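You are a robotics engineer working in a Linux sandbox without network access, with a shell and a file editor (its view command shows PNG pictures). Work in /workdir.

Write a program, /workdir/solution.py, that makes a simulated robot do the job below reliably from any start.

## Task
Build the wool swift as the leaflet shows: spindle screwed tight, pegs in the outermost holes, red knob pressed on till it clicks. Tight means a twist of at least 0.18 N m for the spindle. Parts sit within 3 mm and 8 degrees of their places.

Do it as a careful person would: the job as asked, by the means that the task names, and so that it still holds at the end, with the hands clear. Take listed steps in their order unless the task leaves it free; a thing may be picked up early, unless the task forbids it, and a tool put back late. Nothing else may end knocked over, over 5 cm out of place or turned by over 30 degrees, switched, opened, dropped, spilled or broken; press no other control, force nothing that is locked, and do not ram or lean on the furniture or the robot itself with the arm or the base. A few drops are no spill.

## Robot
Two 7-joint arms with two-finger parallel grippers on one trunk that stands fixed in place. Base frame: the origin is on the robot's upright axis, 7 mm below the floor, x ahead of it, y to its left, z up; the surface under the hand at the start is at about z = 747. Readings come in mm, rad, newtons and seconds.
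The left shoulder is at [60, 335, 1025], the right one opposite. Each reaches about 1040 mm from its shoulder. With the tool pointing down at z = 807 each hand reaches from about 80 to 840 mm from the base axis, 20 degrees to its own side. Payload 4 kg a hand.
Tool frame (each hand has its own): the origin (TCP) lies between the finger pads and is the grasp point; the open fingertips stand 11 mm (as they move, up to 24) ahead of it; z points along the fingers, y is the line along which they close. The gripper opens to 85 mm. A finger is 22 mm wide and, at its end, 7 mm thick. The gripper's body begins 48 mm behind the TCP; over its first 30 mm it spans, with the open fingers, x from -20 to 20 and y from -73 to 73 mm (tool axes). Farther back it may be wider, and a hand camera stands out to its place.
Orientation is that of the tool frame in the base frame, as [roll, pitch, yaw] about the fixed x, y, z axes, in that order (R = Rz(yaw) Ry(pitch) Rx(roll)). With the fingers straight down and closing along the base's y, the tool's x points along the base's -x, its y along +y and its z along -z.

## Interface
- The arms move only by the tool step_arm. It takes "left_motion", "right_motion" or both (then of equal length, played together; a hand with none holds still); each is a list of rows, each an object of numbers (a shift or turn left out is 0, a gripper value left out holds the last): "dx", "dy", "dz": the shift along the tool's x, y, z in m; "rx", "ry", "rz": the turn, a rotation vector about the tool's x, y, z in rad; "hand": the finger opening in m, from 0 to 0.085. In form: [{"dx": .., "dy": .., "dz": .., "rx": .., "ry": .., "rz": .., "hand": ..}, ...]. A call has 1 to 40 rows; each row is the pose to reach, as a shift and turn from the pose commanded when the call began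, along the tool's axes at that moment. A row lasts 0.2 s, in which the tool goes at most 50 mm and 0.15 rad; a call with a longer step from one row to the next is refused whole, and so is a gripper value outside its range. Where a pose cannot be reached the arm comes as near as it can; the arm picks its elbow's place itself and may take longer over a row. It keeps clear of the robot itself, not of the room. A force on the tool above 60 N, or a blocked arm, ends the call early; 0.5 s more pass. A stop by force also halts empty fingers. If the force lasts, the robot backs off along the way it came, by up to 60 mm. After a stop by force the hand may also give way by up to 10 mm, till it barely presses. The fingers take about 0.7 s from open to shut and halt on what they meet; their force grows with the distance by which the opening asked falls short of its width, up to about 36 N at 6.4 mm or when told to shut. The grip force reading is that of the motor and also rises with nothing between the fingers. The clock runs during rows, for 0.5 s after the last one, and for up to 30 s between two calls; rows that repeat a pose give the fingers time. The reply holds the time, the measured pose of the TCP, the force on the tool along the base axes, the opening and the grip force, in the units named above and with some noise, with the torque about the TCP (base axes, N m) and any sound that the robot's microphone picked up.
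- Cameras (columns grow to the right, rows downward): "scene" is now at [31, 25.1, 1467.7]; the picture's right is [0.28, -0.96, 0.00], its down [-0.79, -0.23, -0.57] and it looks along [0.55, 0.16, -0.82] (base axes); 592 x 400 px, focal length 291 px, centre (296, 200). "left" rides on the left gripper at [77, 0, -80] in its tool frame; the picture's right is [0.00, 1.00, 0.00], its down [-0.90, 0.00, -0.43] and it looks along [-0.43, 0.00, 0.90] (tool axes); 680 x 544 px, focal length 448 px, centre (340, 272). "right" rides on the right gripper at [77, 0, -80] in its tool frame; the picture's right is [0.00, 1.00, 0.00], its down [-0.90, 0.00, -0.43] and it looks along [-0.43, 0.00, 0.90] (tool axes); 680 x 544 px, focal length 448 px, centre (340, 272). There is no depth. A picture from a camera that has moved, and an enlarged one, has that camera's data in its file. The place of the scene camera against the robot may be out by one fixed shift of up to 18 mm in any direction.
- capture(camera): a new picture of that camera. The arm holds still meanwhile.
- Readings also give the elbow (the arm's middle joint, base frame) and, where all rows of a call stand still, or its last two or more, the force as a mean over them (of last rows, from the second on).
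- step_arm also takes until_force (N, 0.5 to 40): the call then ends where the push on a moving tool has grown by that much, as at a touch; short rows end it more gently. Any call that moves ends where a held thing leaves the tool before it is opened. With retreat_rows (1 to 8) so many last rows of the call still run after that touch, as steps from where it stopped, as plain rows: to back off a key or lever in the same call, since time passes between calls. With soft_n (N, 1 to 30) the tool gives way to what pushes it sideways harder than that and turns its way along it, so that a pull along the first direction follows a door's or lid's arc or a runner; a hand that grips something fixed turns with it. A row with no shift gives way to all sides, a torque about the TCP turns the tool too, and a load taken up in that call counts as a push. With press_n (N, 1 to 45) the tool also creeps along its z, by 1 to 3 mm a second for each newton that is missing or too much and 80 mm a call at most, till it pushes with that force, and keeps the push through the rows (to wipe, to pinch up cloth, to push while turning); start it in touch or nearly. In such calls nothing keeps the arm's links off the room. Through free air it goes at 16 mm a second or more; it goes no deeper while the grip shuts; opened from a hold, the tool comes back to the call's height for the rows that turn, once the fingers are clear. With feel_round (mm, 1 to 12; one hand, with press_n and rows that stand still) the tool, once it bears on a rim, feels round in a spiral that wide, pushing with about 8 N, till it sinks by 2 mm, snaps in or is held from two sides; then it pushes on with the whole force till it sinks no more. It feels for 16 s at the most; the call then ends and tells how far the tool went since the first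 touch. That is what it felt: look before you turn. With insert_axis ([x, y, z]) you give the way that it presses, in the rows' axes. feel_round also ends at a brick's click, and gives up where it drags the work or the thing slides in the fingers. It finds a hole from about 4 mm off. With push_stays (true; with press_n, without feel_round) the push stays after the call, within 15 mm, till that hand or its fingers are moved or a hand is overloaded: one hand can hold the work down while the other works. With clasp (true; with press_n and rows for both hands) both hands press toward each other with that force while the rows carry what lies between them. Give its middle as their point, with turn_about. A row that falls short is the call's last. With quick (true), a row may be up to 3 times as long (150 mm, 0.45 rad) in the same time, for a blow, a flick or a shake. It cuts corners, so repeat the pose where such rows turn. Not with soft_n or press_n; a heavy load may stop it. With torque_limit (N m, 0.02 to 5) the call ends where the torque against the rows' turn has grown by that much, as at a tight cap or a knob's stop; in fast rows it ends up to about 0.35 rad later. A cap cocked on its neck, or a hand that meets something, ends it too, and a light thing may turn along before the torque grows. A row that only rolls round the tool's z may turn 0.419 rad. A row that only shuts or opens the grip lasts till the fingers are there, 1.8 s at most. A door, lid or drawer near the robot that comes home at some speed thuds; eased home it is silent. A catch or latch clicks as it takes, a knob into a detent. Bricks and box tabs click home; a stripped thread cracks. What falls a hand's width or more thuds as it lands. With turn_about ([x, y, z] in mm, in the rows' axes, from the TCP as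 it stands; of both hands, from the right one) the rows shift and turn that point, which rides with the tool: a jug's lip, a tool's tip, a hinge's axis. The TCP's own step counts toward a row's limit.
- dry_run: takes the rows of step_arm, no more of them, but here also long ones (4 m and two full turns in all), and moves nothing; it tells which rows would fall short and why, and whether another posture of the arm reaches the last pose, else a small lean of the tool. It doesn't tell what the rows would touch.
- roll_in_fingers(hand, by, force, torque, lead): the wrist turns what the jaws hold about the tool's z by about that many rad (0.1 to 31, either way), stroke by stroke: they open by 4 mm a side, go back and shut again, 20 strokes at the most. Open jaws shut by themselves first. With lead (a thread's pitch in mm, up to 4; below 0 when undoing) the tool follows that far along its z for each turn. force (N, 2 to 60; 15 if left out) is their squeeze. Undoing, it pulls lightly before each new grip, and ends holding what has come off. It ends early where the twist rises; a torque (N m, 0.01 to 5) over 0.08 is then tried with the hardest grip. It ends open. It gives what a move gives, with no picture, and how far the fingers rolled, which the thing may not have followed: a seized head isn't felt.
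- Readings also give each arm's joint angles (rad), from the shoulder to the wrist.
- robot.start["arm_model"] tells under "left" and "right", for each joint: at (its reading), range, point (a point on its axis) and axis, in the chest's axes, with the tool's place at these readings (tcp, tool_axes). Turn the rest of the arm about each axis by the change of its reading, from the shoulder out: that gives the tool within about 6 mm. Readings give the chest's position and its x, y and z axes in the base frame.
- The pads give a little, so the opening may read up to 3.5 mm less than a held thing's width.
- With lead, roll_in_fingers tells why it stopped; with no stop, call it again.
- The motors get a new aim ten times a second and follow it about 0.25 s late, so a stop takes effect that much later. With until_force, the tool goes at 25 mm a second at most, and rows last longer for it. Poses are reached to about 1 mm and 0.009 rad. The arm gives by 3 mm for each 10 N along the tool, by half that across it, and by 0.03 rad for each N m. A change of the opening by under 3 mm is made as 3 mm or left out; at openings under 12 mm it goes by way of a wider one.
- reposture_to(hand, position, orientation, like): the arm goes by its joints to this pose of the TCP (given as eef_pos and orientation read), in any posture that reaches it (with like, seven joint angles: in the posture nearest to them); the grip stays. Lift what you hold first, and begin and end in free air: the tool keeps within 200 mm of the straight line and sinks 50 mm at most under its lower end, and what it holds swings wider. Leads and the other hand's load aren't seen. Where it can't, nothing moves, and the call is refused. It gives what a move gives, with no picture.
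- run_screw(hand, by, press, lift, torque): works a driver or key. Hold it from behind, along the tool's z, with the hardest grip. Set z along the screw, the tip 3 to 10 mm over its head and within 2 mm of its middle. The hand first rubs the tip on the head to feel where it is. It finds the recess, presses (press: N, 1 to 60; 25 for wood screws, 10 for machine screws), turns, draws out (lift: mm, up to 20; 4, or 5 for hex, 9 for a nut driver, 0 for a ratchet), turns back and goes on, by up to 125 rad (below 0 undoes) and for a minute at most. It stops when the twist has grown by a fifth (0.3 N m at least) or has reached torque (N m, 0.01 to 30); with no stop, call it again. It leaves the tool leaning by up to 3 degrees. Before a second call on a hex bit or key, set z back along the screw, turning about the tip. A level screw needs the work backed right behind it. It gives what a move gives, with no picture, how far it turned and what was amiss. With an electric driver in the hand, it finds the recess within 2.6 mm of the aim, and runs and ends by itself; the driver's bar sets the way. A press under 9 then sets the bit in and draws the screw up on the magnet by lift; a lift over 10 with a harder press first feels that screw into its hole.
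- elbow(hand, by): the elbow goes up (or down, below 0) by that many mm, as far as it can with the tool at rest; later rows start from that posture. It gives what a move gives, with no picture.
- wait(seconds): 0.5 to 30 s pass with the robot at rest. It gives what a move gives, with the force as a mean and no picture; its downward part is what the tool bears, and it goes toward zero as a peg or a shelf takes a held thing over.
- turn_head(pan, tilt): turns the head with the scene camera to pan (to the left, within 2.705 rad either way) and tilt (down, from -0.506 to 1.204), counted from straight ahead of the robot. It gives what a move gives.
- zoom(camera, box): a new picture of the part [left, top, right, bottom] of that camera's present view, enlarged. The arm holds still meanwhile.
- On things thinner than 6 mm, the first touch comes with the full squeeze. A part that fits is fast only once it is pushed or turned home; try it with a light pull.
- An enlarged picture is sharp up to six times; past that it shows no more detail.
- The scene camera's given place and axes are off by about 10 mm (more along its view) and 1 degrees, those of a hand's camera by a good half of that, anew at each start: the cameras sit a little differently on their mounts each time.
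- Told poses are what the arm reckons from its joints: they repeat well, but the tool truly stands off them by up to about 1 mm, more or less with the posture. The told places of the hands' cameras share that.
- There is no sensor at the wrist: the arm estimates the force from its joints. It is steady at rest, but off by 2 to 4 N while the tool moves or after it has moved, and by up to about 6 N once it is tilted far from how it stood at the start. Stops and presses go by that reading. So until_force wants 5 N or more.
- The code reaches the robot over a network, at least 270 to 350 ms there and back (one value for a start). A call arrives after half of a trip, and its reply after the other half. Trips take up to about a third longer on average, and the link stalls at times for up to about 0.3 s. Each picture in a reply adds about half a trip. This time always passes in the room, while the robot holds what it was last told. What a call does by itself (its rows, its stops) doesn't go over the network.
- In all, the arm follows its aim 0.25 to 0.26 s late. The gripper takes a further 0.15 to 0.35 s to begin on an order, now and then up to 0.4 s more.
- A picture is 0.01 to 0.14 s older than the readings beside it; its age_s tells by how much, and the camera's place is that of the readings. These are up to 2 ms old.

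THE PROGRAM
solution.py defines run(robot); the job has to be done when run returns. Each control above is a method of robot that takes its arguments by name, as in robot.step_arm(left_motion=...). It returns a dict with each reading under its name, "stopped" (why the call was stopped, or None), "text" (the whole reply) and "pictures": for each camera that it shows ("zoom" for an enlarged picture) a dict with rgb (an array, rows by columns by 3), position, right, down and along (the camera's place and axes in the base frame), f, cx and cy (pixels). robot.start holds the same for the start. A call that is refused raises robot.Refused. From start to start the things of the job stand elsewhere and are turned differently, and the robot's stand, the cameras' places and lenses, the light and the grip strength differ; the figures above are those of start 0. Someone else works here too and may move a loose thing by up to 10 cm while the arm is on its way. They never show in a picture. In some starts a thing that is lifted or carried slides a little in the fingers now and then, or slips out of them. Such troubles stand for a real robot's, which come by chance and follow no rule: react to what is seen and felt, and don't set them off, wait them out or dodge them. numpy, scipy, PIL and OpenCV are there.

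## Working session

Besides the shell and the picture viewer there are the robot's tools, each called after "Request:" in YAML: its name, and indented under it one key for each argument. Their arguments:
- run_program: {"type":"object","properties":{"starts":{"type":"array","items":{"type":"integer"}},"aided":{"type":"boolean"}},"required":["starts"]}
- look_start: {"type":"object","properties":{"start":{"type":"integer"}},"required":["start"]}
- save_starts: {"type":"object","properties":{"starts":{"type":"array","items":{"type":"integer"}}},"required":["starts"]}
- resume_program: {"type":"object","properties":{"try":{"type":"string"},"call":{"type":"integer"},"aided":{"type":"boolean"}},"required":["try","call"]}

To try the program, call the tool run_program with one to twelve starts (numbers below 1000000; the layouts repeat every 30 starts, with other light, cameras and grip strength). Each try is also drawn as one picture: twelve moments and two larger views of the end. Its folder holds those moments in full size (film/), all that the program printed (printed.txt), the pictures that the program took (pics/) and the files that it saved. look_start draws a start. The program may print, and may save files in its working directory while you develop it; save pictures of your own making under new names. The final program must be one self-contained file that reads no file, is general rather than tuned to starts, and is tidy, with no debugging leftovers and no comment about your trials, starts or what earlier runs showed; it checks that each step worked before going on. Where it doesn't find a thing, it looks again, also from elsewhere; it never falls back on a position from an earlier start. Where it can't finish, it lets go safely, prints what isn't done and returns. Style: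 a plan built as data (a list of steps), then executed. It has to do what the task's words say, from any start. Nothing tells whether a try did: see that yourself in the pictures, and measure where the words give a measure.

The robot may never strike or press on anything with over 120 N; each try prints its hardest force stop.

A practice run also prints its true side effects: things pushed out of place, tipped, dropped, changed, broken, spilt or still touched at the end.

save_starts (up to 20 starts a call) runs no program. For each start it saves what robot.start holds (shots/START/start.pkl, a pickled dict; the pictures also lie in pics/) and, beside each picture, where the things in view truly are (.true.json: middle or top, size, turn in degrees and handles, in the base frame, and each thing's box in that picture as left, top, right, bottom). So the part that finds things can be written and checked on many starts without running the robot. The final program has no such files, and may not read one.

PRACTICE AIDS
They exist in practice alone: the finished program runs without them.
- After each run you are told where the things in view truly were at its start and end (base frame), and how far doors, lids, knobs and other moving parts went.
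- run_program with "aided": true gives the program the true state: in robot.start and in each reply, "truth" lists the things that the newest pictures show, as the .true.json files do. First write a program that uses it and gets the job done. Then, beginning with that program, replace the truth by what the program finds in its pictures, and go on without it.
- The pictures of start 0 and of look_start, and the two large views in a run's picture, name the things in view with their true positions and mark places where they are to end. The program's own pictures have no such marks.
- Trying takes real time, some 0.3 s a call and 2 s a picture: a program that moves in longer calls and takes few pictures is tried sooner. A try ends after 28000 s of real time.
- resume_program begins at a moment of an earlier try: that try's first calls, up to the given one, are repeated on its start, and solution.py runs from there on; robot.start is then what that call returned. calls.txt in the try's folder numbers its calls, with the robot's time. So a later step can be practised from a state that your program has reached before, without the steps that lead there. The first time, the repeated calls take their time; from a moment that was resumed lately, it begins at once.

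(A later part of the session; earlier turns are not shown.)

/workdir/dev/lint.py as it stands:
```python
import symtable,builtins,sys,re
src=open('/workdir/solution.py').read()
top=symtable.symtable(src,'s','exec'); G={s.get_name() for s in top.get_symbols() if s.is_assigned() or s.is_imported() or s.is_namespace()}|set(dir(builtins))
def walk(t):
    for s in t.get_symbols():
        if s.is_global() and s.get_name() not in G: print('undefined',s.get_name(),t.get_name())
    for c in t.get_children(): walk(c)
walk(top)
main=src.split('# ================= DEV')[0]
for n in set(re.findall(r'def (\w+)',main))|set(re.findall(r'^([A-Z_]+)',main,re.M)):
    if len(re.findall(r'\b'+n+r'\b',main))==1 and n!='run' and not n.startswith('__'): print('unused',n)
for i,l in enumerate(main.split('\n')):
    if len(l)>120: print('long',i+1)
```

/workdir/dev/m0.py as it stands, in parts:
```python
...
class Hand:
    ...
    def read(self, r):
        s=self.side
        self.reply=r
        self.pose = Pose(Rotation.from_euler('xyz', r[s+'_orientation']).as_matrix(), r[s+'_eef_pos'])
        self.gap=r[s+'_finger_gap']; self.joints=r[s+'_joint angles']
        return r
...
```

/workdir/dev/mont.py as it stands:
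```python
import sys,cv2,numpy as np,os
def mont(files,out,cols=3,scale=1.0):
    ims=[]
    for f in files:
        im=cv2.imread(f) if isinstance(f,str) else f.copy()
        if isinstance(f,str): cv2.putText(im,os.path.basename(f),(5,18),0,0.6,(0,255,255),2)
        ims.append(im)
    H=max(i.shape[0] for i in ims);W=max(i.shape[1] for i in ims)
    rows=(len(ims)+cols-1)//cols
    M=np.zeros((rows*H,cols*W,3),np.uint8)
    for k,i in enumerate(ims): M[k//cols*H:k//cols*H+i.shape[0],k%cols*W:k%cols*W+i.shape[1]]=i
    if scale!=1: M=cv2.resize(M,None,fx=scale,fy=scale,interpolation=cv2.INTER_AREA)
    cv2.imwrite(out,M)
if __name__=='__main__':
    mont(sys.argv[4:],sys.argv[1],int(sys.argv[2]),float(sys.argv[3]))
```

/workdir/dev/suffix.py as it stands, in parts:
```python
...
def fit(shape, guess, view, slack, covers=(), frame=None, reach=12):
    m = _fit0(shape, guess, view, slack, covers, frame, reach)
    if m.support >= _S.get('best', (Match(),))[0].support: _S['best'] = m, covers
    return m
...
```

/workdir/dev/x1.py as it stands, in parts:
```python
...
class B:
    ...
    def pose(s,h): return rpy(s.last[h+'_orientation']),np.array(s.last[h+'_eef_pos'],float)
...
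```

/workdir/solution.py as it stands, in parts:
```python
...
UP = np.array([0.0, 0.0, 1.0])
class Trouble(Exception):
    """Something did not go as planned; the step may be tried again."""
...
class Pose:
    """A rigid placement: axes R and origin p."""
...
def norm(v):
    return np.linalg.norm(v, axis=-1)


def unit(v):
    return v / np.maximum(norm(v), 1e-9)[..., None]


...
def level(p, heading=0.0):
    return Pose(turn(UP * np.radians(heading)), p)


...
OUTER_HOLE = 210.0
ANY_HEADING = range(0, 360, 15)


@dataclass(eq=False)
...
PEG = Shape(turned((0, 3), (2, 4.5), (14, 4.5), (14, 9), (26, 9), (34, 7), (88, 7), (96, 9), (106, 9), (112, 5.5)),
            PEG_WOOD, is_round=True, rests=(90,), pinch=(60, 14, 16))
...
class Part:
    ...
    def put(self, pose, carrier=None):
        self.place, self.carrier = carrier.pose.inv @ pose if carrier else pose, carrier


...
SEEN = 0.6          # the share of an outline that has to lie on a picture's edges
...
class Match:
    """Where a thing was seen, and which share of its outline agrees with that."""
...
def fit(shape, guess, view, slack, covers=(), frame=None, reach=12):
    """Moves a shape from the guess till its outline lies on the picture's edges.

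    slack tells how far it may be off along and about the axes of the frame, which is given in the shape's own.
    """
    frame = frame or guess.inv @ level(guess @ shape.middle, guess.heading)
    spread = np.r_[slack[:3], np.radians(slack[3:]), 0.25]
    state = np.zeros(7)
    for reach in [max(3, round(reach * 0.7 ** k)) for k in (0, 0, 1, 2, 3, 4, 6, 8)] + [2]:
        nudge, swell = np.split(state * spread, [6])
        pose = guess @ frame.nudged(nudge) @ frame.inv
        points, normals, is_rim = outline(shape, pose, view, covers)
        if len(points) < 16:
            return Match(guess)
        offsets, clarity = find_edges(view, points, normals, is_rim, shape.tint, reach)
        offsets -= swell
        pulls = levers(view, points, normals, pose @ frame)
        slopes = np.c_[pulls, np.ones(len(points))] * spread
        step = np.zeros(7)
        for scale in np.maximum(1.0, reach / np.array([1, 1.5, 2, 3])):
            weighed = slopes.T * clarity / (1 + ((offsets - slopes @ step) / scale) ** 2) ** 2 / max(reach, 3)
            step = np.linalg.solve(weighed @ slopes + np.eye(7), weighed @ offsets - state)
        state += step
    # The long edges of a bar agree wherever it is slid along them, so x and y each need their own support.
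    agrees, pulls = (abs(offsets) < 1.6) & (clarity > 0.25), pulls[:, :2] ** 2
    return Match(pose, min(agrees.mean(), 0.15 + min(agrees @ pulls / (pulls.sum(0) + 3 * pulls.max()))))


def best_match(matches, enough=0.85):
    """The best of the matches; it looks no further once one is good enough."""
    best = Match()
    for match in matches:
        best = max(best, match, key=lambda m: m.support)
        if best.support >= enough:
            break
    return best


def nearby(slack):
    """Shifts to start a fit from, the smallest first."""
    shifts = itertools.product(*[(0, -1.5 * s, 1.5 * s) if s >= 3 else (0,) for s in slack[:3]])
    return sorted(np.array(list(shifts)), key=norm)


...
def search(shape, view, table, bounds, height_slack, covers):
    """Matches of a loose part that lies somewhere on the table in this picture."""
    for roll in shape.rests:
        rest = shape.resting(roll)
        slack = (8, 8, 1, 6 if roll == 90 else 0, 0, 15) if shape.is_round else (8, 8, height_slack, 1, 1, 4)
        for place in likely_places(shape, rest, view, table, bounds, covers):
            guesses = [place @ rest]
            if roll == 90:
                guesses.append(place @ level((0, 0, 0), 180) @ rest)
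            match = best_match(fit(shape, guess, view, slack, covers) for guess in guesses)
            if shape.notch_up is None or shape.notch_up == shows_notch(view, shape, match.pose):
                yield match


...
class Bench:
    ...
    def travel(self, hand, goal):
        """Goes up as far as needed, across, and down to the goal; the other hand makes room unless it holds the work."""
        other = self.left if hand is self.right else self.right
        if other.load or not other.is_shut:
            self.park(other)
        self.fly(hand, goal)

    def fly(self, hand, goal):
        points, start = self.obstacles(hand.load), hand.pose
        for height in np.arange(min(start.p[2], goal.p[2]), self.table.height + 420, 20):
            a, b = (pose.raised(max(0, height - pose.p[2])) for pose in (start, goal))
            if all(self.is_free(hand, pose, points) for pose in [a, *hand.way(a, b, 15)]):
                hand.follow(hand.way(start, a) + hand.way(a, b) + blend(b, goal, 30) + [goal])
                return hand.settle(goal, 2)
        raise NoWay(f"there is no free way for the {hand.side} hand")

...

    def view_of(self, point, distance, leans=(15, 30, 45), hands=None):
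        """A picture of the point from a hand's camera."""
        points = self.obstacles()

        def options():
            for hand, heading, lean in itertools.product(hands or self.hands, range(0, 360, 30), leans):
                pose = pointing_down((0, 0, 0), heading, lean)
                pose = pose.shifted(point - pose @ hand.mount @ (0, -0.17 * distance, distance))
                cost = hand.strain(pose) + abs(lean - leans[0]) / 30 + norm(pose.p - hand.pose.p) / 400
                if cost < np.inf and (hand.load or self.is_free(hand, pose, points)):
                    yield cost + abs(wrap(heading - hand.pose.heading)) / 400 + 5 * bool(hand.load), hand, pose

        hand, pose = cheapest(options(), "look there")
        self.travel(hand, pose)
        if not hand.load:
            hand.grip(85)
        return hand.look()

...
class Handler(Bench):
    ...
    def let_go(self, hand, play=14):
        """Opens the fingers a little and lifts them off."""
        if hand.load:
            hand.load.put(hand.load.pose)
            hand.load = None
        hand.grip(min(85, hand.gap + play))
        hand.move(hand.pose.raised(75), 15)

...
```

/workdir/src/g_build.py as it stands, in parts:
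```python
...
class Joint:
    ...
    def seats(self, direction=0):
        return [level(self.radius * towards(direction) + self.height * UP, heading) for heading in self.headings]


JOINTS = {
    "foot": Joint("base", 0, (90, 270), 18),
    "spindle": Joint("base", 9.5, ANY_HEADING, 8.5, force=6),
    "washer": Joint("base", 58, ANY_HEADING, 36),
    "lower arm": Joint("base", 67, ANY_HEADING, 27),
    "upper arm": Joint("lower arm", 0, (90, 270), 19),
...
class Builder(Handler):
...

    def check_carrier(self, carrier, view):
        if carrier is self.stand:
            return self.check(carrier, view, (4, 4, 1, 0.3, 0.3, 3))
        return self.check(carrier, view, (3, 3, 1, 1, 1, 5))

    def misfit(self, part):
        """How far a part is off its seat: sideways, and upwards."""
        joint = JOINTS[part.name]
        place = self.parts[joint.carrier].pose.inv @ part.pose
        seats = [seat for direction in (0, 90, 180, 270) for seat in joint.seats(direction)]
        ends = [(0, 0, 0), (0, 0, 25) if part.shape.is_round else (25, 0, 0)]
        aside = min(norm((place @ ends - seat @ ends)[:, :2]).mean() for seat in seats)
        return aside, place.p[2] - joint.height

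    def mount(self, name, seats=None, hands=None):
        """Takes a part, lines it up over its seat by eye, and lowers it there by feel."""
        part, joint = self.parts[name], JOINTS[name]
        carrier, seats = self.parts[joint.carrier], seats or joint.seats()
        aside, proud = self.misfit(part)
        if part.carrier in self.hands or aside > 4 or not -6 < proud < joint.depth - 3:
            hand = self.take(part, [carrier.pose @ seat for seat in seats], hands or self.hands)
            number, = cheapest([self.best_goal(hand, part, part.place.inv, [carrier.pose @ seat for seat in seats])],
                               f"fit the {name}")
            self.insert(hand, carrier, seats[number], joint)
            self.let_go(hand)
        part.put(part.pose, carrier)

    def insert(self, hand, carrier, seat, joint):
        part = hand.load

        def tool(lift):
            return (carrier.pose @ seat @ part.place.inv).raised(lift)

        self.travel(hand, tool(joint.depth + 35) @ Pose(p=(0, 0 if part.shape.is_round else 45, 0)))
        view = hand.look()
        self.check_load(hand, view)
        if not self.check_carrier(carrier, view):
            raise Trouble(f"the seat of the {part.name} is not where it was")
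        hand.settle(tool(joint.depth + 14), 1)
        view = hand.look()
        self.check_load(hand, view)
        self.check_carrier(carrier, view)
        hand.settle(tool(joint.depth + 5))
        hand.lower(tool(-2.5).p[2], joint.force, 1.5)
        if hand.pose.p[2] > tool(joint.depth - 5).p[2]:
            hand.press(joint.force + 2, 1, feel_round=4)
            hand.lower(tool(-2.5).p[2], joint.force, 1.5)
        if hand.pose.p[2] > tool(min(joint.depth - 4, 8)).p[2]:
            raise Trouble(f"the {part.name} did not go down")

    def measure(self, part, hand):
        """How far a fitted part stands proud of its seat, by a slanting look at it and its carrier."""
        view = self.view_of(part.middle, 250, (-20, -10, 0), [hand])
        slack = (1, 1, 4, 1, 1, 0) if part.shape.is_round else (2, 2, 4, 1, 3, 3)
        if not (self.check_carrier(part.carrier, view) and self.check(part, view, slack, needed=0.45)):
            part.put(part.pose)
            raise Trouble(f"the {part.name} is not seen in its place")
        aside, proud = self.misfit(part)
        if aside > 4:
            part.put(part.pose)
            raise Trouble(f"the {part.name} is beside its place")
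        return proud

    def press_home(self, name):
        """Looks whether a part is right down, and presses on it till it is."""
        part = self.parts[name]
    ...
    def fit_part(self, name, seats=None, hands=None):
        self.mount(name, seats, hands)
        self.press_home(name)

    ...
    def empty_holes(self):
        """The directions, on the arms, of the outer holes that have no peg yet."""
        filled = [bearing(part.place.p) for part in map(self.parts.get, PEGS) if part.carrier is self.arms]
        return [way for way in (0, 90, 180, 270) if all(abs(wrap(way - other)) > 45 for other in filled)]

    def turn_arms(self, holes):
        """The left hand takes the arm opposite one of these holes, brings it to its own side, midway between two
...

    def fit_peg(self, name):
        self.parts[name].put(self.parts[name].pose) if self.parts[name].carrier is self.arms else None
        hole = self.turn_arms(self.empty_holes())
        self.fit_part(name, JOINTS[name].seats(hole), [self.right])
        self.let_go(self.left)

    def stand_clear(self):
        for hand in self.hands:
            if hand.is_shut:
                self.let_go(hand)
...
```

```bash
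cd /workdir && cat dev/suffix.py dev/mk.sh dev/lib.py dev/truth.py; cat runs/018_start23/trace.txt | head -80
```

```text
# ================= DEV ONLY =================
import pickle as _pk, time as _tm, traceback as _tb, os as _os
np.set_printoptions(precision=1, suppress=True, linewidth=200)
_S = dict(n=0, t=0, k=0)
_LOG = None
def _log(*a):
    global _LOG
    _LOG = _LOG or open('trace.txt', 'w')
    print('%d %.0f' % (_S['n'], _S['t']), *a, file=_LOG, flush=True)
def _ps(p): return '%s h%.1f t%.1f' % (p.p, p.heading, min(p.tilt, 180 - p.tilt))
class _Robot:
    def __init__(s, r): s.r = r; s.start = r.start; s.Refused = r.Refused
    def __getattr__(s, name):
        def f(**kw):
            _S['n'] += 1
            rep = getattr(s.r, name)(**kw)
            _S['t'] = rep.get('time', _S['t'])
            if 'truth' in rep and name in ('capture', 'zoom'): _S['truth'] = rep['truth']
            side = 'left' if 'left_motion' in kw or kw.get('hand') == 'left' else 'right'
            if name in ('capture', 'zoom'): return rep
            ex = [l[:260] for l in rep['text'].split('\n') if not l.startswith(('time', 'left_', 'right_', 'chest', 'head', 'left joints', 'right joints'))]
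            ex = [l.replace('the force on the tool changed by as much as was asked', 'touch') for l in ex]
            o = {k: v for k, v in kw.items() if 'motion' not in k and k != 'insert_axis'}
            m = kw.get(side + '_motion', [{}])
            if o or ex or m[0].get('hand') == 0: _log('   ', name[:4], side[0], rep[side + '_eef_pos'], 'F', rep[side + '_ft_force'], 'g', rep[side + '_finger_gap'], o or '', ex or '')
            return rep
        return f
_fit0 = fit
def fit(shape, guess, view, slack, covers=(), frame=None, reach=12):
    m = _fit0(shape, guess, view, slack, covers, frame, reach)
    if m.support >= _S.get('best', (Match(),))[0].support: _S['best'] = m, covers
    return m
def _wrap(cls, name, before=None, after=None):
    f = getattr(cls, name)
    def g(self, *a, **k):
        b = before(self, *a, **k) if before else None
        r = f(self, *a, **k)
        if after: after(self, b, r, *a, **k)
        return r
    setattr(cls, name, g)
def _draw(view, shape, m, covers, name):
    im = cv2.resize(np.clip((view.image ** (2 / 3))[..., ::-1], 0, 255).astype(np.uint8), None, fx=1.5, fy=1.5)
    p, n, r = outline(shape, m.pose, view, covers)
    if len(p):
        o, c = find_edges(view, p, n, r, shape.tint, 2)
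        for q, ok in zip(view.project(p), (abs(o) < 1.6) & (c > .25)):
            cv2.circle(im, tuple(np.round(((q + .5) * 1.5 - .5) * 8).astype(int)), 10, (0, 255, 0) if ok else (255, 0, 255), -1, cv2.LINE_AA, 3)
    cv2.imwrite('fit_%03d_%s.jpg' % (_S['n'], name.replace(' ', '')), im, [cv2.IMWRITE_JPEG_QUALITY, 80])
def _b_check(self, part, *a, **k): _S.pop('best', None); return part.pose, part.place
def _a_check(self, b, r, part, view, *a, **k):
    m, cov = _S['best']; held = part.carrier in self.hands
    fr = part.carrier.pose if held else Pose()
    tr = ''
    T = [t for t in _S.get('truth', []) if norm(np.array(t['centre']) - m.pose @ part.shape.middle) < 30 and part.name.rstrip(' 1234').split()[-1] in t['name']]
    if T: tr = 'ERR %s' % min((m.pose @ part.shape.middle - t['centre'] for t in T), key=norm)
    _log('  see', part.name, 'HELD' if held else '', 'ok' if r else 'FAIL', '%.2f' % m.support, _ps(m.pose), 'd', (m.pose.p - b[0].p) @ fr.R, np.degrees(turn_vector(m.pose.R @ b[0].R.T)) @ fr.R, tr)
    if m.support < 0.8: _draw(view, part.shape, m, cov, part.name)
_wrap(Bench, 'check', _b_check, _a_check)
_wrap(Bench, 'examine', None, lambda s, b, r, part, point, *a, **k: _log(' examine', part.name, point, r, _ps(part.pose) if r else ''))
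_wrap(Handler, 'pick', lambda s, part, *a: _log(' pick', part.name), lambda s, b, r, part, *a: _log(' picked', r.side, _ps(r.pose), 'twist %.0f/%.0f' % (r.twist, r.posture(r.pose)[2])))
_wrap(Builder, 'insert', lambda s, hand, *a: _log(' insert', hand.load.name), lambda s, b, r, hand, *a: _log(' inserted', _ps(hand.pose), np.array(s.misfit(hand.load))))
_wrap(Builder, 'measure', None, lambda s, b, r, part, *a: _log(' MEASURE', part.name, np.array(s.misfit(part))))
_wrap(Builder, 'choose_site', None, lambda s, b, r: _log(' site', _ps(r), 'table %.1f' % s.table.height, [len(h.mounts) for h in s.hands], s.head_error.p))
_wrap(Hand, 'lower', None, lambda s, b, r, *a: _log('   short %.1f' % r))
_carry0 = carry_out
def _state(b):
    return dict(parts={k: (p.place and (p.place.R, p.place.p), getattr(p.carrier, 'name', None) or getattr(p.carrier, 'side', None)) for k, p in b.parts.items()},
                table=b.table and b.table.__dict__, head=(b.head_error.R, b.head_error.p), hands=[(h.mounts, h.table_tints, h.is_shut) for h in b.hands],
                poses=[(h.pose.R, h.pose.p, h.twist, h.gap) for h in b.hands])
def carry_out(builder, title, step, *arguments):
    _log('STEP', title, 'cpu %.0f' % _tm.process_time())
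    _S['k'] += 1
    if _S['k'] in (2,): _pk.dump(_state(builder), open('state%d.pkl' % _S['k'], 'wb'))
    def st(*a):
        try: return step(*a)
        except Trouble as e: _log('TROUBLE', e); _pk.dump(_state(builder), open('state_trouble.pkl', 'wb')); raise
    return _carry0(builder, title, st, *arguments)
_run0 = run
def run(robot):
    try: _run0(_Robot(robot))
    except Exception: print(_tb.format_exc()[-700:])
    _log('END cpu %.0f' % _tm.process_time())
#!/bin/sh
cd /workdir; cat src/*.py dev/suffix.py > solution.py; [ -n "$1" ] && echo "del PLAN[$1:-1]" >> solution.py; python -c "import solution" && python dev/lint.py; wc -l solution.py
import sys,pickle,glob,os
sys.path.insert(0,'/workdir/dev')
exec(compile(''.join(open(f).read() for f in sorted(glob.glob('/workdir/src/*.py'))),'all','exec'))
from mont import mont
np.set_printoptions(precision=2,suppress=True,linewidth=200)
DATA=[1,2,5,8,12,13,16,19,26,29]
def load(s): return pickle.load(open(f'/workdir/runs/015_start{s}/log.pkl','rb'))
def tparts(tr):
    P={}
    for t in tr:
        c=np.array(t['centre']); n=t['name']; z0=t['foot_top_z'][0]
        sh={'swift base':BASE,'cross foot':FOOT,'thick washer':WASHER,'swift arm':UPPER_ARM if t['tilt']>90 else LOWER_ARM,'skein peg':PEG,'spindle':SPINDLE,'red knob':KNOB,'drilled block':BLOCK}.get(n)
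        if sh is None: continue
        pose=level([c[0],c[1],z0],t['yaw'])
        if n=='spindle':
            R=level(c,t['yaw']).R@turn([np.radians(t['tilt']),0,0]); pose=Pose(R,c-R@sh.middle)
        key={id(BASE):'base',id(FOOT):'foot',id(WASHER):'washer',id(UPPER_ARM):'upper',id(LOWER_ARM):'lower',id(PEG):'peg',id(SPINDLE):'spindle',id(KNOB):'knob',id(BLOCK):'block'}[id(sh)]
        if key=='peg': key+=str(sum(k.startswith('peg') for k in P))
        P[key]=Part(key,sh,pose)
    return P
def table_tint_of(pic):
    t=np.log(View(pic).image[::4,::4].reshape(-1,3)**.5+10)@TINT_AXES
    t=t[(t[:,0]<0.07)&(t[:,2]>4.2)]
    return np.median(t,0)
def mkview(e,err=Pose(),tt=None):
    v=View(e['pic'],table_tint_of(e['pic']) if tt is None else tt,err); v.rgb=e['pic']['rgb']
    if e['cam']!='scene':
        v.tool=Pose(*e['pose']) if 'pose' in e else Pose(e['R'],e['p'])
        b=finger_boxes(e.get('gap',85)); v.covers=[(v.tool,b+np.array([[-1.5],[1.5]]))]
    return v
def draw(v,parts,covers=(),im=None,k=2):
    if im is None: im=cv2.resize(v.rgb[...,::-1],None,fx=k,fy=k,interpolation=cv2.INTER_CUBIC)
    p,n,r=outline(parts,v,covers)
    if len(p):
        o,c=find_edges(v,p,n,r,parts[0].shape.tint,2)
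        for q,ok in zip(v.project(p),(abs(o)<1.5)&(c>.25)):
            cv2.circle(im,tuple(np.round(((q+.5)*k-.5)*8).astype(int)),8,(0,255,0) if ok else (255,0,255),-1,cv2.LINE_AA,3)
    return im
def crop(im,v,P,w=400,h=None,k=2):
    h=h or w
    c=(v.project(np.array(P))+.5)*k
    return cv2.getRectSubPix(im,(w,h),tuple(map(float,np.round(c)+.5)))
import json,glob
def truth(s):
    out=[]
    for f in sorted(glob.glob(f'/workdir/shots/{s}/pics/*.true.json')):
        d=json.load(open(f))
        d=d if isinstance(d,list) else d.get('things',d)
        for t in d:
            if not any(o['name']==t['name'] and o['centre']==t['centre'] for o in out): out.append(t)
    T={}
    for t in out: T.setdefault(t['name'],[]).append(t)
    return T
1 1     wait r [429.4, -333.6, 1061.5] F [0.0, 0.0, 0.0] g 85.3 {'seconds': 0.5} 
3 3     wait r [429.4, -333.6, 1061.5] F [0.1, 0.0, 0.0] g 85.3 {'seconds': 0.5} 
4 3 STEP find the parts cpu 0
7 12     turn r [329.9, -449.8, 1117.1] F [1.3, 0.5, 0.5] g 85.3 {'pan': 0.05, 'tilt': 0.9} 
22 34  examine base [547.9  16.  757. ] True [547.9   7.9 731.6] h88.1 t0.2
24 38  examine foot [565.3 212.5 755.6] True [563.2 203.9 732.6] h9.1 t1.5
26 43  examine lower arm [546.3 320.1 756.2] True [545.6 311.  731.8] h0.3 t0.8
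28 47  examine upper arm [481.6 399.7 757. ] True [481.6 390.8 731.8] h0.0 t0.8
30 54  examine block [ 508.9 -346.8  752.5] True [ 508.1 -354.5  733.3] h84.0 t0.1
32 56   see block  ok 0.87 [ 508.2 -354.2  733.2] h84.0 t0.1 d [ 0.2  0.3 -0.1] [-0.  0.  0.] ERR [ 0.2 -0.2 -1.8]
32 56   see washer  ok 1.00 [ 510.  -384.5  753.4] h-96.0 t0.1 d [0.  1.  0.1] [0.1 0.  0. ] ERR [ 0.1 -0.5  0.9]
32 56   see knob  ok 0.86 [ 576.7 -391.7  753.2] h-96.0 t0.1 d [0.1 0.8 0. ] [-0.1 -0.1 -0. ] ERR [-0.2 -0.6  1.2]
32 56   see peg 1  ok 0.87 [ 437.1 -312.5  739.3] h-96.0 t0.6 d [-0.1  0.1 -0. ] [-0.3  0.4  0. ] ERR [ 0.6 -1.2  1.3]
32 56   see peg 2  ok 0.86 [ 486.8 -317.8  739.3] h-96.0 t0.7 d [-0.1  0.   0. ] [ 0.3  0.6 -0. ] ERR [ 0.4 -1.   1.3]
32 56   see peg 3  ok 0.90 [ 536.7 -322.9  739.2] h-96.0 t0.5 d [0.  0.1 0. ] [ 0.3 -0.5 -0. ] ERR [-0.8 -1.1  1.2]
32 56   see peg 4  ok 0.84 [ 586.5 -328.1  739.1] h-96.0 t1.1 d [0.1 0.1 0. ] [-0.3 -1.1  0. ] ERR [-1.5 -0.7  1.1]
34 63     turn r [329.6, -450.8, 1116.8] F [0.2, -0.7, 1.0] g 85.3 {'pan': 0.05, 'tilt': 0.9} 
40 69  examine spindle [ 401.6 -193.5  750.6] True [ 399.4 -148.7  750.7] h4.5 t89.6
40 69 STEP lay the base where there is room cpu 13
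40 69  site [470.    0.  731.8] h30.0 t0.0 table 731.8 [2, 7] [ -0.8  -8.8 -16.4]
40 69  pick base
43 79   see base  ok 1.00 [547.8   8.5 731.4] h88.1 t0.2 d [-0.1  0.6 -0.2] [-0.2 -0.  -0. ] ERR [-0.1  0.6 -0.6]
46 87     step l [548.3, 43.5, 756.6] F [0.4, 0.5, 1.1] g 52.5 {'until_force': 8} 
46 87    short -0.3
47 89     step l [548.9, 43.4, 757.4] F [-0.2, 0.0, 2.3] g 29.9  
48 91  picked left [549.1  43.8 787.1] h-91.9 t0.1 twist -57/-61
50 93   see base HELD ok 0.96 [468.9   0.2 767. ] h119.8 t0.3 d [-0.4 -0.  -0.2] [ 0.   0.1 -0. ] ERR [-0.1  0.2 -1. ]
52 98     step l [453.3, 29.6, 757.3] F [0.2, -0.9, 0.6] g 29.9 {'until_force': 6} 
52 98    short 0.5
55 102   see base  ok 1.00 [470.9  -0.7 731.7] h120.3 t0.3 d [ 0.1 -0.4 -0.3] [-0. -0.  0.] ERR [-0.2  0.3 -0.3]
55 102 STEP cross the foot over the base cpu 14
55 102  pick foot
58 108   see foot  ok 1.00 [563.5 203.6 732.5] h9.0 t1.5 d [ 0.3 -0.3 -0. ] [-0.  -0.3 -0.1] ERR [0.4 0.4 0.5]
62 117     step l [508.7, 194.8, 757.6] F [1.2, 0.5, 0.2] g 52.5 {'until_force': 8} 
62 117    short -0.2
63 119     step l [508.7, 194.6, 758.1] F [1.5, 0.7, 0.0] g 29.9  
64 121  picked left [508.9 194.3 788.5] h8.7 t1.3 twist 10/29
64 121  insert foot
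66 124   see foot HELD ok 0.77 [493.9 -40.  782.4] h30.6 t0.6 d [-0.  -0.1  1. ] [-0.  -0.5 -0.1] ERR [-0.   0.1 -0.6]
66 124   see base  ok 0.87 [470.4  -0.6 731.5] h120.5 t0.6 d [-0.4  0.1 -0.2] [-0.4  0.1  0.2] ERR [-0.6  0.5 -0.5]
68 127   see foot HELD ok 0.78 [470.9  -0.4 763.9] h30.6 t0.7 d [0.2 0.  0.3] [-0.   0.1 -0. ] ERR [-0.2 -0.3 -0.1]
68 127   see base  FAIL 0.25 [467.3   4.2 729.8] h120.4 t0.6 d [-3.1  4.8 -1.7] [ 0.1  0.2 -0. ] ERR [-3.7  5.3 -2.2]
70 133     step l [423.2, -28.6, 758.5] F [0.2, -0.5, 4.0] g 29.9 {'until_force': 7.0} 
70 133    short 2.9
70 133  inserted [423.2 -28.6 758.5] h30.6 t0.6 [0.5 0.7]
76 148   see base  FAIL 0.57 [470.6  -1.1 730.7] h120.3 t0.6 d [ 0.2 -0.5 -0.8] [ 0.1  0.  -0.1] ERR [-0.4 -1.  -1.3]
76 148 TROUBLE the foot is not seen in its place
77 150     wait r [428.4, 20.9, 910.0] F [-1.7, -0.5, 1.6] g 85.3 {'seconds': 0.5} 
78 151     wait r [428.4, 20.9, 910.0] F [-1.6, -0.4, 1.6] g 85.3 {'seconds': 0.5} 
80 155   see base  ok 0.99 [470.6  -0.5 730.8] h120.5 t0.7 d [ 0.2  0.1 -0.6] [-0.   0.   0.1] ERR [-0.4 -0.4 -1.1]
80 155  examine base [470.4  -0.5 751.8] True [470.6  -0.5 730.8] h120.5 t0.7
82 157   see foot  ok 0.89 [470.6  -1.2 732.1] h30.6 t0.7 d [-0.4 -0.8 -0.1] [-0.   0.  -0.3] ERR [ 0.5 -1.1  0.1]
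82 157  examine foot [470.9  -0.4 751.8] True [470.6  -1.2 732.1] h30.6 t0.7
86 167   see lower arm  ok 1.00 [545.4 311.  732.1] h0.2 t0.8 d [-0.2  0.1  0.3] [-0.  -0.1 -0. ] ERR [ 0.4 -0.1  0.1]
86 167  examine lower arm [545.6 310.8 751.8] True [545.4 311.  732.1] h0.2 t0.8
88 169   see upper arm  ok 1.00 [481.3 390.6 732. ] h0.0 t0.9 d [-0.3 -0.1  0.2] [ 0.  -0.1  0. ] ERR [0.3 0.5 0. ]
88 169  examine upper arm [481.6 390.7 751.8] True [481.3 390.6 732. ] h0.0 t0.9
91 176   see block  ok 1.00 [ 507.9 -354.2  733.2] h-96.0 t0.1 d [-0.3 -0.   0. ] [ 0.  0. -0.] ERR [-0.  -0.2 -1.8]
91 176  examine block [ 508.2 -354.2  751.8] True [ 507.9 -354.2  733.2] h-96.0 t0.1
93 180   see spindle  ok 0.99 [ 399.4 -148.7  750.6] h4.4 t89.4 d [-0.  0. -0.] [ 0.2  0.  -0.1] ERR [-1.2 -0.1 -0.8]
93 180  examine spindle [ 402.8 -193.1  751.8] True [ 399.4 -148.7  750.6] h4.4 t89.4
95 184   see block  ok 1.00 [ 507.9 -353.9  733.1] h-96.0 t0.1 d [-0.   0.3 -0.2] [0. 0. 0.] ERR [-0.1  0.1 -1.9]
95 184   see washer  ok 1.00 [ 509.7 -384.2  753.3] h-96.0 t0.2 d [-0.   0.1  0.1] [ 0.1 -0.   0. ] ERR [-0.3 -0.2  0.8]
95 184   see knob  ok 0.86 [ 576.4 -391.4  753. ] h-96.0 t0.1 d [-0.1  0.   0. ] [-0.1 -0.   0. ] ERR [-0.6 -0.4  1. ]
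95 184   see peg 1  ok 0.88 [ 436.8 -312.1  739.2] h-96.0 t0.6 d [ 0.   0.2 -0. ] [ 0.1  0.1 -0. ] ERR [ 0.4 -0.9  1.1]
95 184   see peg 2  ok 0.86 [ 486.5 -317.5  739.2] h-96.0 t0.8 d [-0.  0.  0.] [ 0.1  0.  -0. ] ERR [ 0.2 -0.8  1.2]
95 184   see peg 3  ok 0.82 [ 536.5 -322.5  739.1] h-96.0 t1.0 d [0.1 0.1 0. ] [ 0.1 -0.4 -0. ] ERR [-1.4 -0.9  1.1]
95 184   see peg 4  ok 0.84 [ 586.1 -327.7  738.9] h-96.0 t1.0 d [-0.1  0.1  0. ] [ 0.1 -0.   0. ] ERR [-1.9 -0.4  0.9]
97 189   see base  FAIL 0.50 [471.6  -2.9 731.4] h120.5 t1.1 d [ 1.  -2.4  0.6] [-0.  -0.   0.3] ERR [ 0.5 -2.8 -0.5]
97 189 TROUBLE the foot is not seen in its place
98 191     wait r [497.3, -41.4, 908.7] F [-0.6, -0.1, -0.1] g 85.3 {'seconds': 0.5} 
99 192     wait r [497.3, -41.4, 908.7] F [-0.5, -0.1, -0.1] g 85.3 {'seconds': 0.5} 
101 196   see base  ok 0.98 [471.   -0.8 730. ] h120.4 t1.1 d [ 0.4 -0.3 -0.8] [-0.  -0.   0.3] ERR [-0.1 -0.7 -1.9]
101 196  examine base [470.6  -0.4 751.8] True [471.   -0.8 730. ] h120.4 t1.1
103 199   see foot  ok 0.88 [470.5  -2.1 732.3] h30.6 t2.4 d [-0.  -0.9  0.2] [-0.   0.  -1.4] ERR [ 0.5 -1.7  0.4]
103 199  examine foot [470.5  -1.  751.8] True [470.5  -2.1 732.3] h30.6 t2.4
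106 206   see lower arm  ok 1.00 [545.5 311.  732.3] h0.2 t0.8 d [ 0.1 -0.1  0.1] [-0.  -0.1 -0. ] ERR [ 0.5 -0.1  0.3]
106 206  examine lower arm [545.4 310.9 751.8] True [545.5 311.  732.3] h0.2 t0.8
108 209   see upper arm  ok 1.00 [481.3 390.7 732.3] h0.0 t0.9 d [-0.1  0.   0.3] [ 0. -0.  0.] ERR [0.2 0.6 0.3]
108 209  examine upper arm [481.3 390.5 751.8] True [481.3 390.7 732.3] h0.0 t0.9
```

```bash
cd /workdir && ls runs/018_start23 runs/018_start23/pics | head -80; python dev/mont.py tmp/m.png 2 0.6 runs/018_start23/fit_066_foot.jpg runs/018_start23/fit_068_base.jpg runs/018_start23/fit_076_base.jpg runs/018_start23/fit_097_base.jpg
```

```text
runs/018_start23:
calls.txt
film
film.png
fit_066_foot.jpg
fit_068_base.jpg
fit_068_foot.jpg
fit_076_base.jpg
fit_097_base.jpg
fit_117_base.jpg
fit_121_base.jpg
fit_123_foot.jpg
fit_133_foot.jpg
fit_135_foot.jpg
fit_137_foot.jpg
fit_139_foot.jpg
fit_141_foot.jpg
fit_143_foot.jpg
fit_145_foot.jpg
fit_147_foot.jpg
pics
printed.txt
solution.py
state2.pkl
state_trouble.pkl
trace.txt

runs/018_start23/pics:
000_left.json
000_left.png
000_right.json
000_right.png
000_scene.json
000_scene.png
002_left.json
002_left.png
004_right.json
004_right.png
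010_scene.json
010_scene.png
011_zoom.json
011_zoom.png
012_zoom.json
012_zoom.png
013_zoom.json
013_zoom.png
016_left.json
016_left.png
018_left.json
018_left.png
022_right.json
022_right.png
025_right.json
025_right.png
027_right.json
027_right.png
030_right.json
030_right.png
032_right.json
032_right.png
035_right.json
035_right.png
038_right.json
038_right.png
040_right.json
040_right.png
044_scene.json
044_scene.png
045_zoom.json
045_zoom.png
046_zoom.json
046_zoom.png
047_zoom.json
047_zoom.png
050_right.json
050_right.png
054_left.json
054_left.png
064_left.json
064_left.png
```

View /workdir/tmp/m.png

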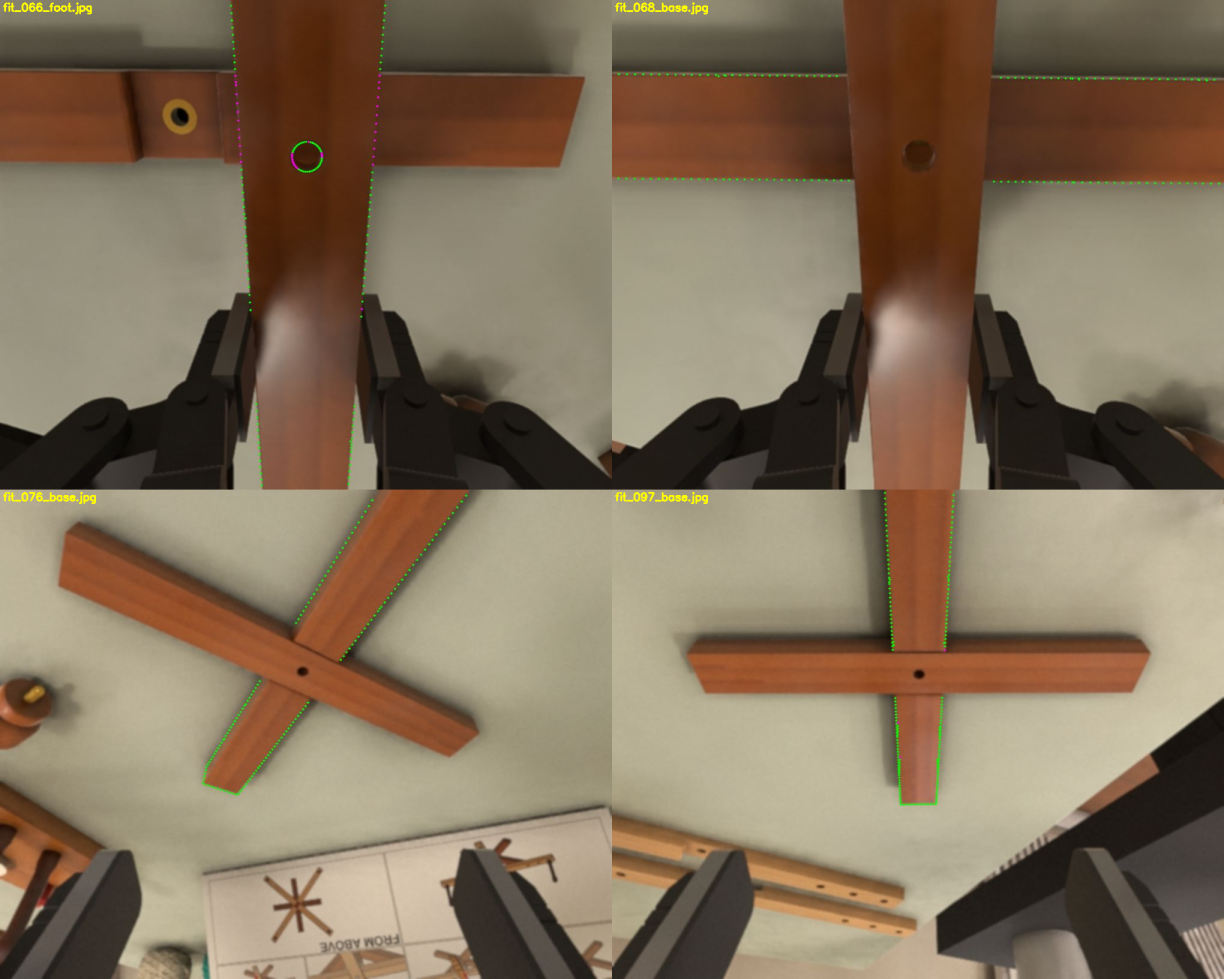

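```bash
cd /workdir && cat > dev/ed.py <<'EOF'
import glob
def sub(old, new, files=None):
    hits = [f for f in (files or sorted(glob.glob('/workdir/src/*.py'))) if old in open(f).read()]
    assert len(hits) == 1 and open(hits[0]).read().count(old) == 1, (hits, old[:80])
    t = open(hits[0]).read().replace(old, new); open(hits[0], 'w').write(t)
def redef(name, new, files=None):
    """replace a whole def (function or method) by name; Class.name to tell apart"""
    import ast
    hits = []
    for f in files or sorted(glob.glob('/workdir/src/*.py')):
        tree = ast.parse(open(f).read())
        for top in tree.body:
            for n in [top] + (top.body if isinstance(top, ast.ClassDef) else []):
                if isinstance(n, (ast.FunctionDef, ast.ClassDef)) and name in (n.name, getattr(top, 'name', '') + '.' + n.name):
                    hits.append((f, min([n.lineno] + [d.lineno for d in n.decorator_list]), n.end_lineno))
    assert len(hits) == 1, (name, hits)
    f, a, b = hits[0]; L = open(f).read().split('\n')
    if new: L[a - 1:b] = new.strip('\n').split('\n')
    else:
        del L[a - 1:b]
        while a >= 2 and L[a - 2] == '': del L[a - 2]; a -= 1
    open(f, 'w').write('\n'.join(L))
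EOF
cat > tmp/e.py <<'EOF'
import sys; sys.path.insert(0,'/workdir/dev')
from ed import *
sub('''    agrees, pulls = (abs(offsets) < 1.6) & (clarity > 0.25), pulls[:, :2] ** 2
    return Match(pose, min(agrees.mean(), 0.15 + min(agrees @ pulls / (pulls.sum(0) + 3 * pulls.max()))))''',
'''    agrees, ways = (abs(offsets) < 1.6) & (clarity > 0.25), unit(pulls[:, :2]) ** 2
    return Match(pose, min(agrees.mean(), 0.15 + min(agrees @ ways / (ways.sum(0) + 3))))''')
sub('best = max(best, match, key=lambda m: m.support)','best = max(match, best, key=lambda m: m.support)')
sub('(8, 8, height_slack, 1, 1, 4)','(8, 8, height_slack, 0, 0, 4)')
redef('Bench.check','''
    def check(self, part, view, slack=None, frame=None, needed=SEEN):
        """Whether the view shows the part about where it should be; if so, its place is brought up to date."""
        guess, covers = part.pose, self.covers(part)
        if slack is None and not part.shape.is_round:
            slack = (3, 3, 0.7, 0.7, 0.7, 5) if part.carrier else (4, 4, 0.5, 0, 0, 3)
            guess = level((*guess.p[:2], guess.p[2] if part.carrier else self.table.height), guess.heading)
        elif slack is None and guess.tilt > 45:
            slack = (3, 3, 1, 5, 0, 5)
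        elif slack is None and part.shape is PEG:
            # It may lean in its hole, and its lower half mirrors the block too well to be seen.
            slack, frame = (1, 1, 0.5, 5, 5, 0), Pose(p=(0, 0, 8))
            covers.append((guess, np.array([[(-60, -60, 49), (60, 60, 50)]])))
        slack = slack or (3, 3, 0.3, 0, 0, 0)
        match = best_match(fit(part.shape, guess @ Pose(p=shift), view, slack, covers, frame)
                           for shift in nearby(slack) @ (frame or Pose()).R.T)
        if match.support >= needed:
            part.put(match.pose, part.carrier)
        return match.support >= needed
''')
redef('check_carrier','')
t=open('/workdir/src/g_build.py').read().replace('self.check_carrier(','self.check('); open('/workdir/src/g_build.py','w').write(t)
sub('''        """Goes up as far as needed, across, and down to the goal; the other hand makes room unless it holds the work."""
''','''        """Goes to the goal; the other hand makes room first, unless it holds the work."""
''')
sub('''    def fly(self, hand, goal):
''','''    def fly(self, hand, goal):
        """Goes up as far as needed, across, and down to the goal."""
''')
sub('def view_of(self, point, distance, leans=(15, 30, 45), hands=None):','def view_of(self, point, distance, leans=(15, 30, 45), hands=None, headings=ANY_HEADING[::2]):')
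sub('hands or self.hands, range(0, 360, 30), leans)','hands or self.hands, headings, leans)')
redef('misfit','''
    def misfit(self, part):
        """How far a part is off the nearest of its seats, sideways and upwards, and that seat."""
        joint = JOINTS[part.name]
        place = self.parts[joint.carrier].pose.inv @ part.pose
        ends = [(0, 0, 0), (0, 0, 25) if part.shape.is_round else (25, 0, 0)]
        aside, seat = min(((norm((place @ ends - seat @ ends)[:, :2]).mean(), seat)
                           for direction in QUARTERS for seat in joint.seats(direction)), key=lambda pair: pair[0])
        return aside, place.p[2] - joint.height, seat
''')
sub('''        aside, proud = self.misfit(part)
        if part.carrier in''','''        aside, proud, _ = self.misfit(part)
        if part.carrier in''')
sub('ANY_HEADING = range(0, 360, 15)\n','ANY_HEADING = range(0, 360, 15)\nQUARTERS = np.arange(0, 360, 90)\n')
redef('measure','''
    def measure(self, part, hand):
        """How far a fitted part stands proud of its seat, by a slanting look at it and its carrier."""
        carrier = part.carrier
        bars = carrier if part.shape.is_round else part
        distance = 240 if part.shape is PEG else 300
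        view = self.view_of(part.middle, distance, (-10, 0, 10), [hand], bars.pose.heading + 45 + QUARTERS)
        _, proud, seat = self.misfit(part)
        part.place = level(seat.p + proud * UP, part.place.heading)
        slack = (0.4, 0.4, 4, 1.5, 1.5, 0) if part.shape.is_round else (0.5, 0.5, 4, 0.5, 3, 3)
        if not (self.check(carrier, view) and self.check(part, view, slack, Pose(), needed=0.45)):
            part.put(part.pose)
            raise Trouble(f"the {part.name} is not seen in its place")
        return self.misfit(part)[1]
''')
redef('fit_peg','''
    def fit_peg(self, name):
        peg = self.parts[name]
        if peg.carrier is self.arms:
            peg.put(peg.pose)
        hole = self.turn_arms(self.empty_holes())
        self.fit_part(name, JOINTS[name].seats(hole), [self.right])
        self.let_go(self.left)
''')
t=open('/workdir/dev/suffix.py').read().replace('np.array(s.misfit(hand.load))','np.array(s.misfit(hand.load)[:2])').replace('np.array(s.misfit(part))','np.array(s.misfit(part)[:2])'); open('/workdir/dev/suffix.py','w').write(t)
EOF
python tmp/e.py && sh dev/mk.sh && echo "ATTEMPTS = 2" >> solution.py
```

```text
1402 solution.py
```

Request:
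run_program:
  starts: [23,2]
  aided: true

```text
start 23: the program ran to its end; ended at 481 s after 166 calls; force stops 0; side effects: none; picture: runs/019_start23/film.png
truly, at the start (base frame, mm): swift base middle [548.0, 8.0, 741.0], turned 88.0 degrees; cross foot middle [563.0, 203.0, 741.0], turned 9.0 degrees; thick washer middle [510.0, -384.0, 757.0], turned 174.0 degrees; swift arm middle [545.0, 311.0, 740.0], turned 0.0 degrees; swift arm middle [481.0, 390.0, 740.0], turned 0.0 degrees; skein peg middle [437.0, -311.0, 794.0], turned 174.0 degrees; skein peg middle [487.0, -317.0, 794.0], turned 174.0 degrees; skein peg middle [537.0, -322.0, 794.0], turned 174.0 degrees; skein peg middle [587.0, -327.0, 794.0], turned 174.0 degrees; spindle middle [404.0, -193.0, 751.0], turned 5.0 degrees; red knob middle [577.0, -391.0, 763.0], turned -96.0 degrees; drilled block middle [508.0, -354.0, 745.0], turned -96.0 degrees; leaflet middle [806.0, -63.0, 865.0], turned -101.0 degrees
truly, at the end (base frame, mm): swift base middle [470.0, 0.0, 741.0], turned 120.0 degrees; cross foot middle [471.0, 0.0, 741.0], turned 30.0 degrees; thick washer middle [510.0, -384.0, 757.0], turned 174.0 degrees; swift arm middle [545.0, 311.0, 740.0], turned 0.0 degrees; swift arm middle [481.0, 390.0, 740.0], turned 0.0 degrees; skein peg middle [437.0, -311.0, 794.0], turned 174.0 degrees; skein peg middle [487.0, -317.0, 794.0], turned 174.0 degrees; skein peg middle [537.0, -322.0, 794.0], turned 174.0 degrees; skein peg middle [587.0, -327.0, 794.0], turned 174.0 degrees; spindle middle [470.0, 0.0, 782.0], turned -78.0 degrees; red knob middle [577.0, -391.0, 763.0], turned -96.0 degrees; drilled block middle [508.0, -354.0, 745.0], turned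 -96.0 degrees
screw the spindle in tight: the seat of the spindle is not where it was
screw the spindle in tight: the spindle is not seen in its place
Not done: screw the spindle in tight; put the washer on; put the lower arm on; cross the upper arm over it; press the knob on till it clicks; push peg 1 into an outermost hole; push peg 2 into an outermost hole; push peg 3 into an outermost hole; push peg 4 into an outermost hole; stand clear

start 2: the program ran to its end; ended at 252 s after 120 calls; force stops 0; side effects: none; picture: runs/019_start2/film.png
truly, at the start (base frame, mm): swift base middle [556.0, 1.0, 741.0], turned 79.0 degrees; cross foot middle [450.0, 122.0, 741.0], turned -87.0 degrees; thick washer middle [514.0, -332.0, 757.0], turned 167.0 degrees; swift arm middle [674.0, 11.0, 740.0], turned 86.0 degrees; swift arm middle [696.0, 312.0, 740.0], turned -16.0 degrees; skein peg middle [450.0, -251.0, 794.0], turned 167.0 degrees; skein peg middle [499.0, -262.0, 794.0], turned 167.0 degrees; skein peg middle [548.0, -273.0, 794.0], turned 167.0 degrees; skein peg middle [597.0, -284.0, 794.0], turned 167.0 degrees; spindle middle [617.0, -467.0, 751.0], turned 120.0 degrees; red knob middle [579.0, -347.0, 763.0], turned -103.0 degrees; drilled block middle [516.0, -301.0, 745.0], turned -103.0 degrees; leaflet middle [847.0, -22.0, 865.0], turned -97.0 degrees
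truly, at the end (base frame, mm): swift base middle [516.0, -13.0, 741.0], turned 104.0 degrees; cross foot middle [516.0, -13.0, 741.0], turned 14.0 degrees; thick washer middle [514.0, -332.0, 757.0], turned 167.0 degrees; swift arm middle [674.0, 11.0, 740.0], turned 86.0 degrees; swift arm middle [696.0, 312.0, 740.0], turned -16.0 degrees; skein peg middle [450.0, -251.0, 794.0], turned 167.0 degrees; skein peg middle [499.0, -262.0, 794.0], turned 167.0 degrees; skein peg middle [548.0, -273.0, 794.0], turned 167.0 degrees; skein peg middle [597.0, -284.0, 794.0], turned 167.0 degrees; spindle middle [627.0, -55.0, 752.0], turned -129.0 degrees; red knob middle [579.0, -347.0, 763.0], turned -103.0 degrees; drilled block middle [516.0, -301.0, 745.0], turned -103.0 degrees
screw the spindle in tight: the spindle is not seen in the fingers
screw the spindle in tight: the spindle is not seen in the fingers
Not done: screw the spindle in tight; put the washer on; put the lower arm on; cross the upper arm over it; press the knob on till it clicks; push peg 1 into an outermost hole; push peg 2 into an outermost hole; push peg 3 into an outermost hole; push peg 4 into an outermost hole; stand clear
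```

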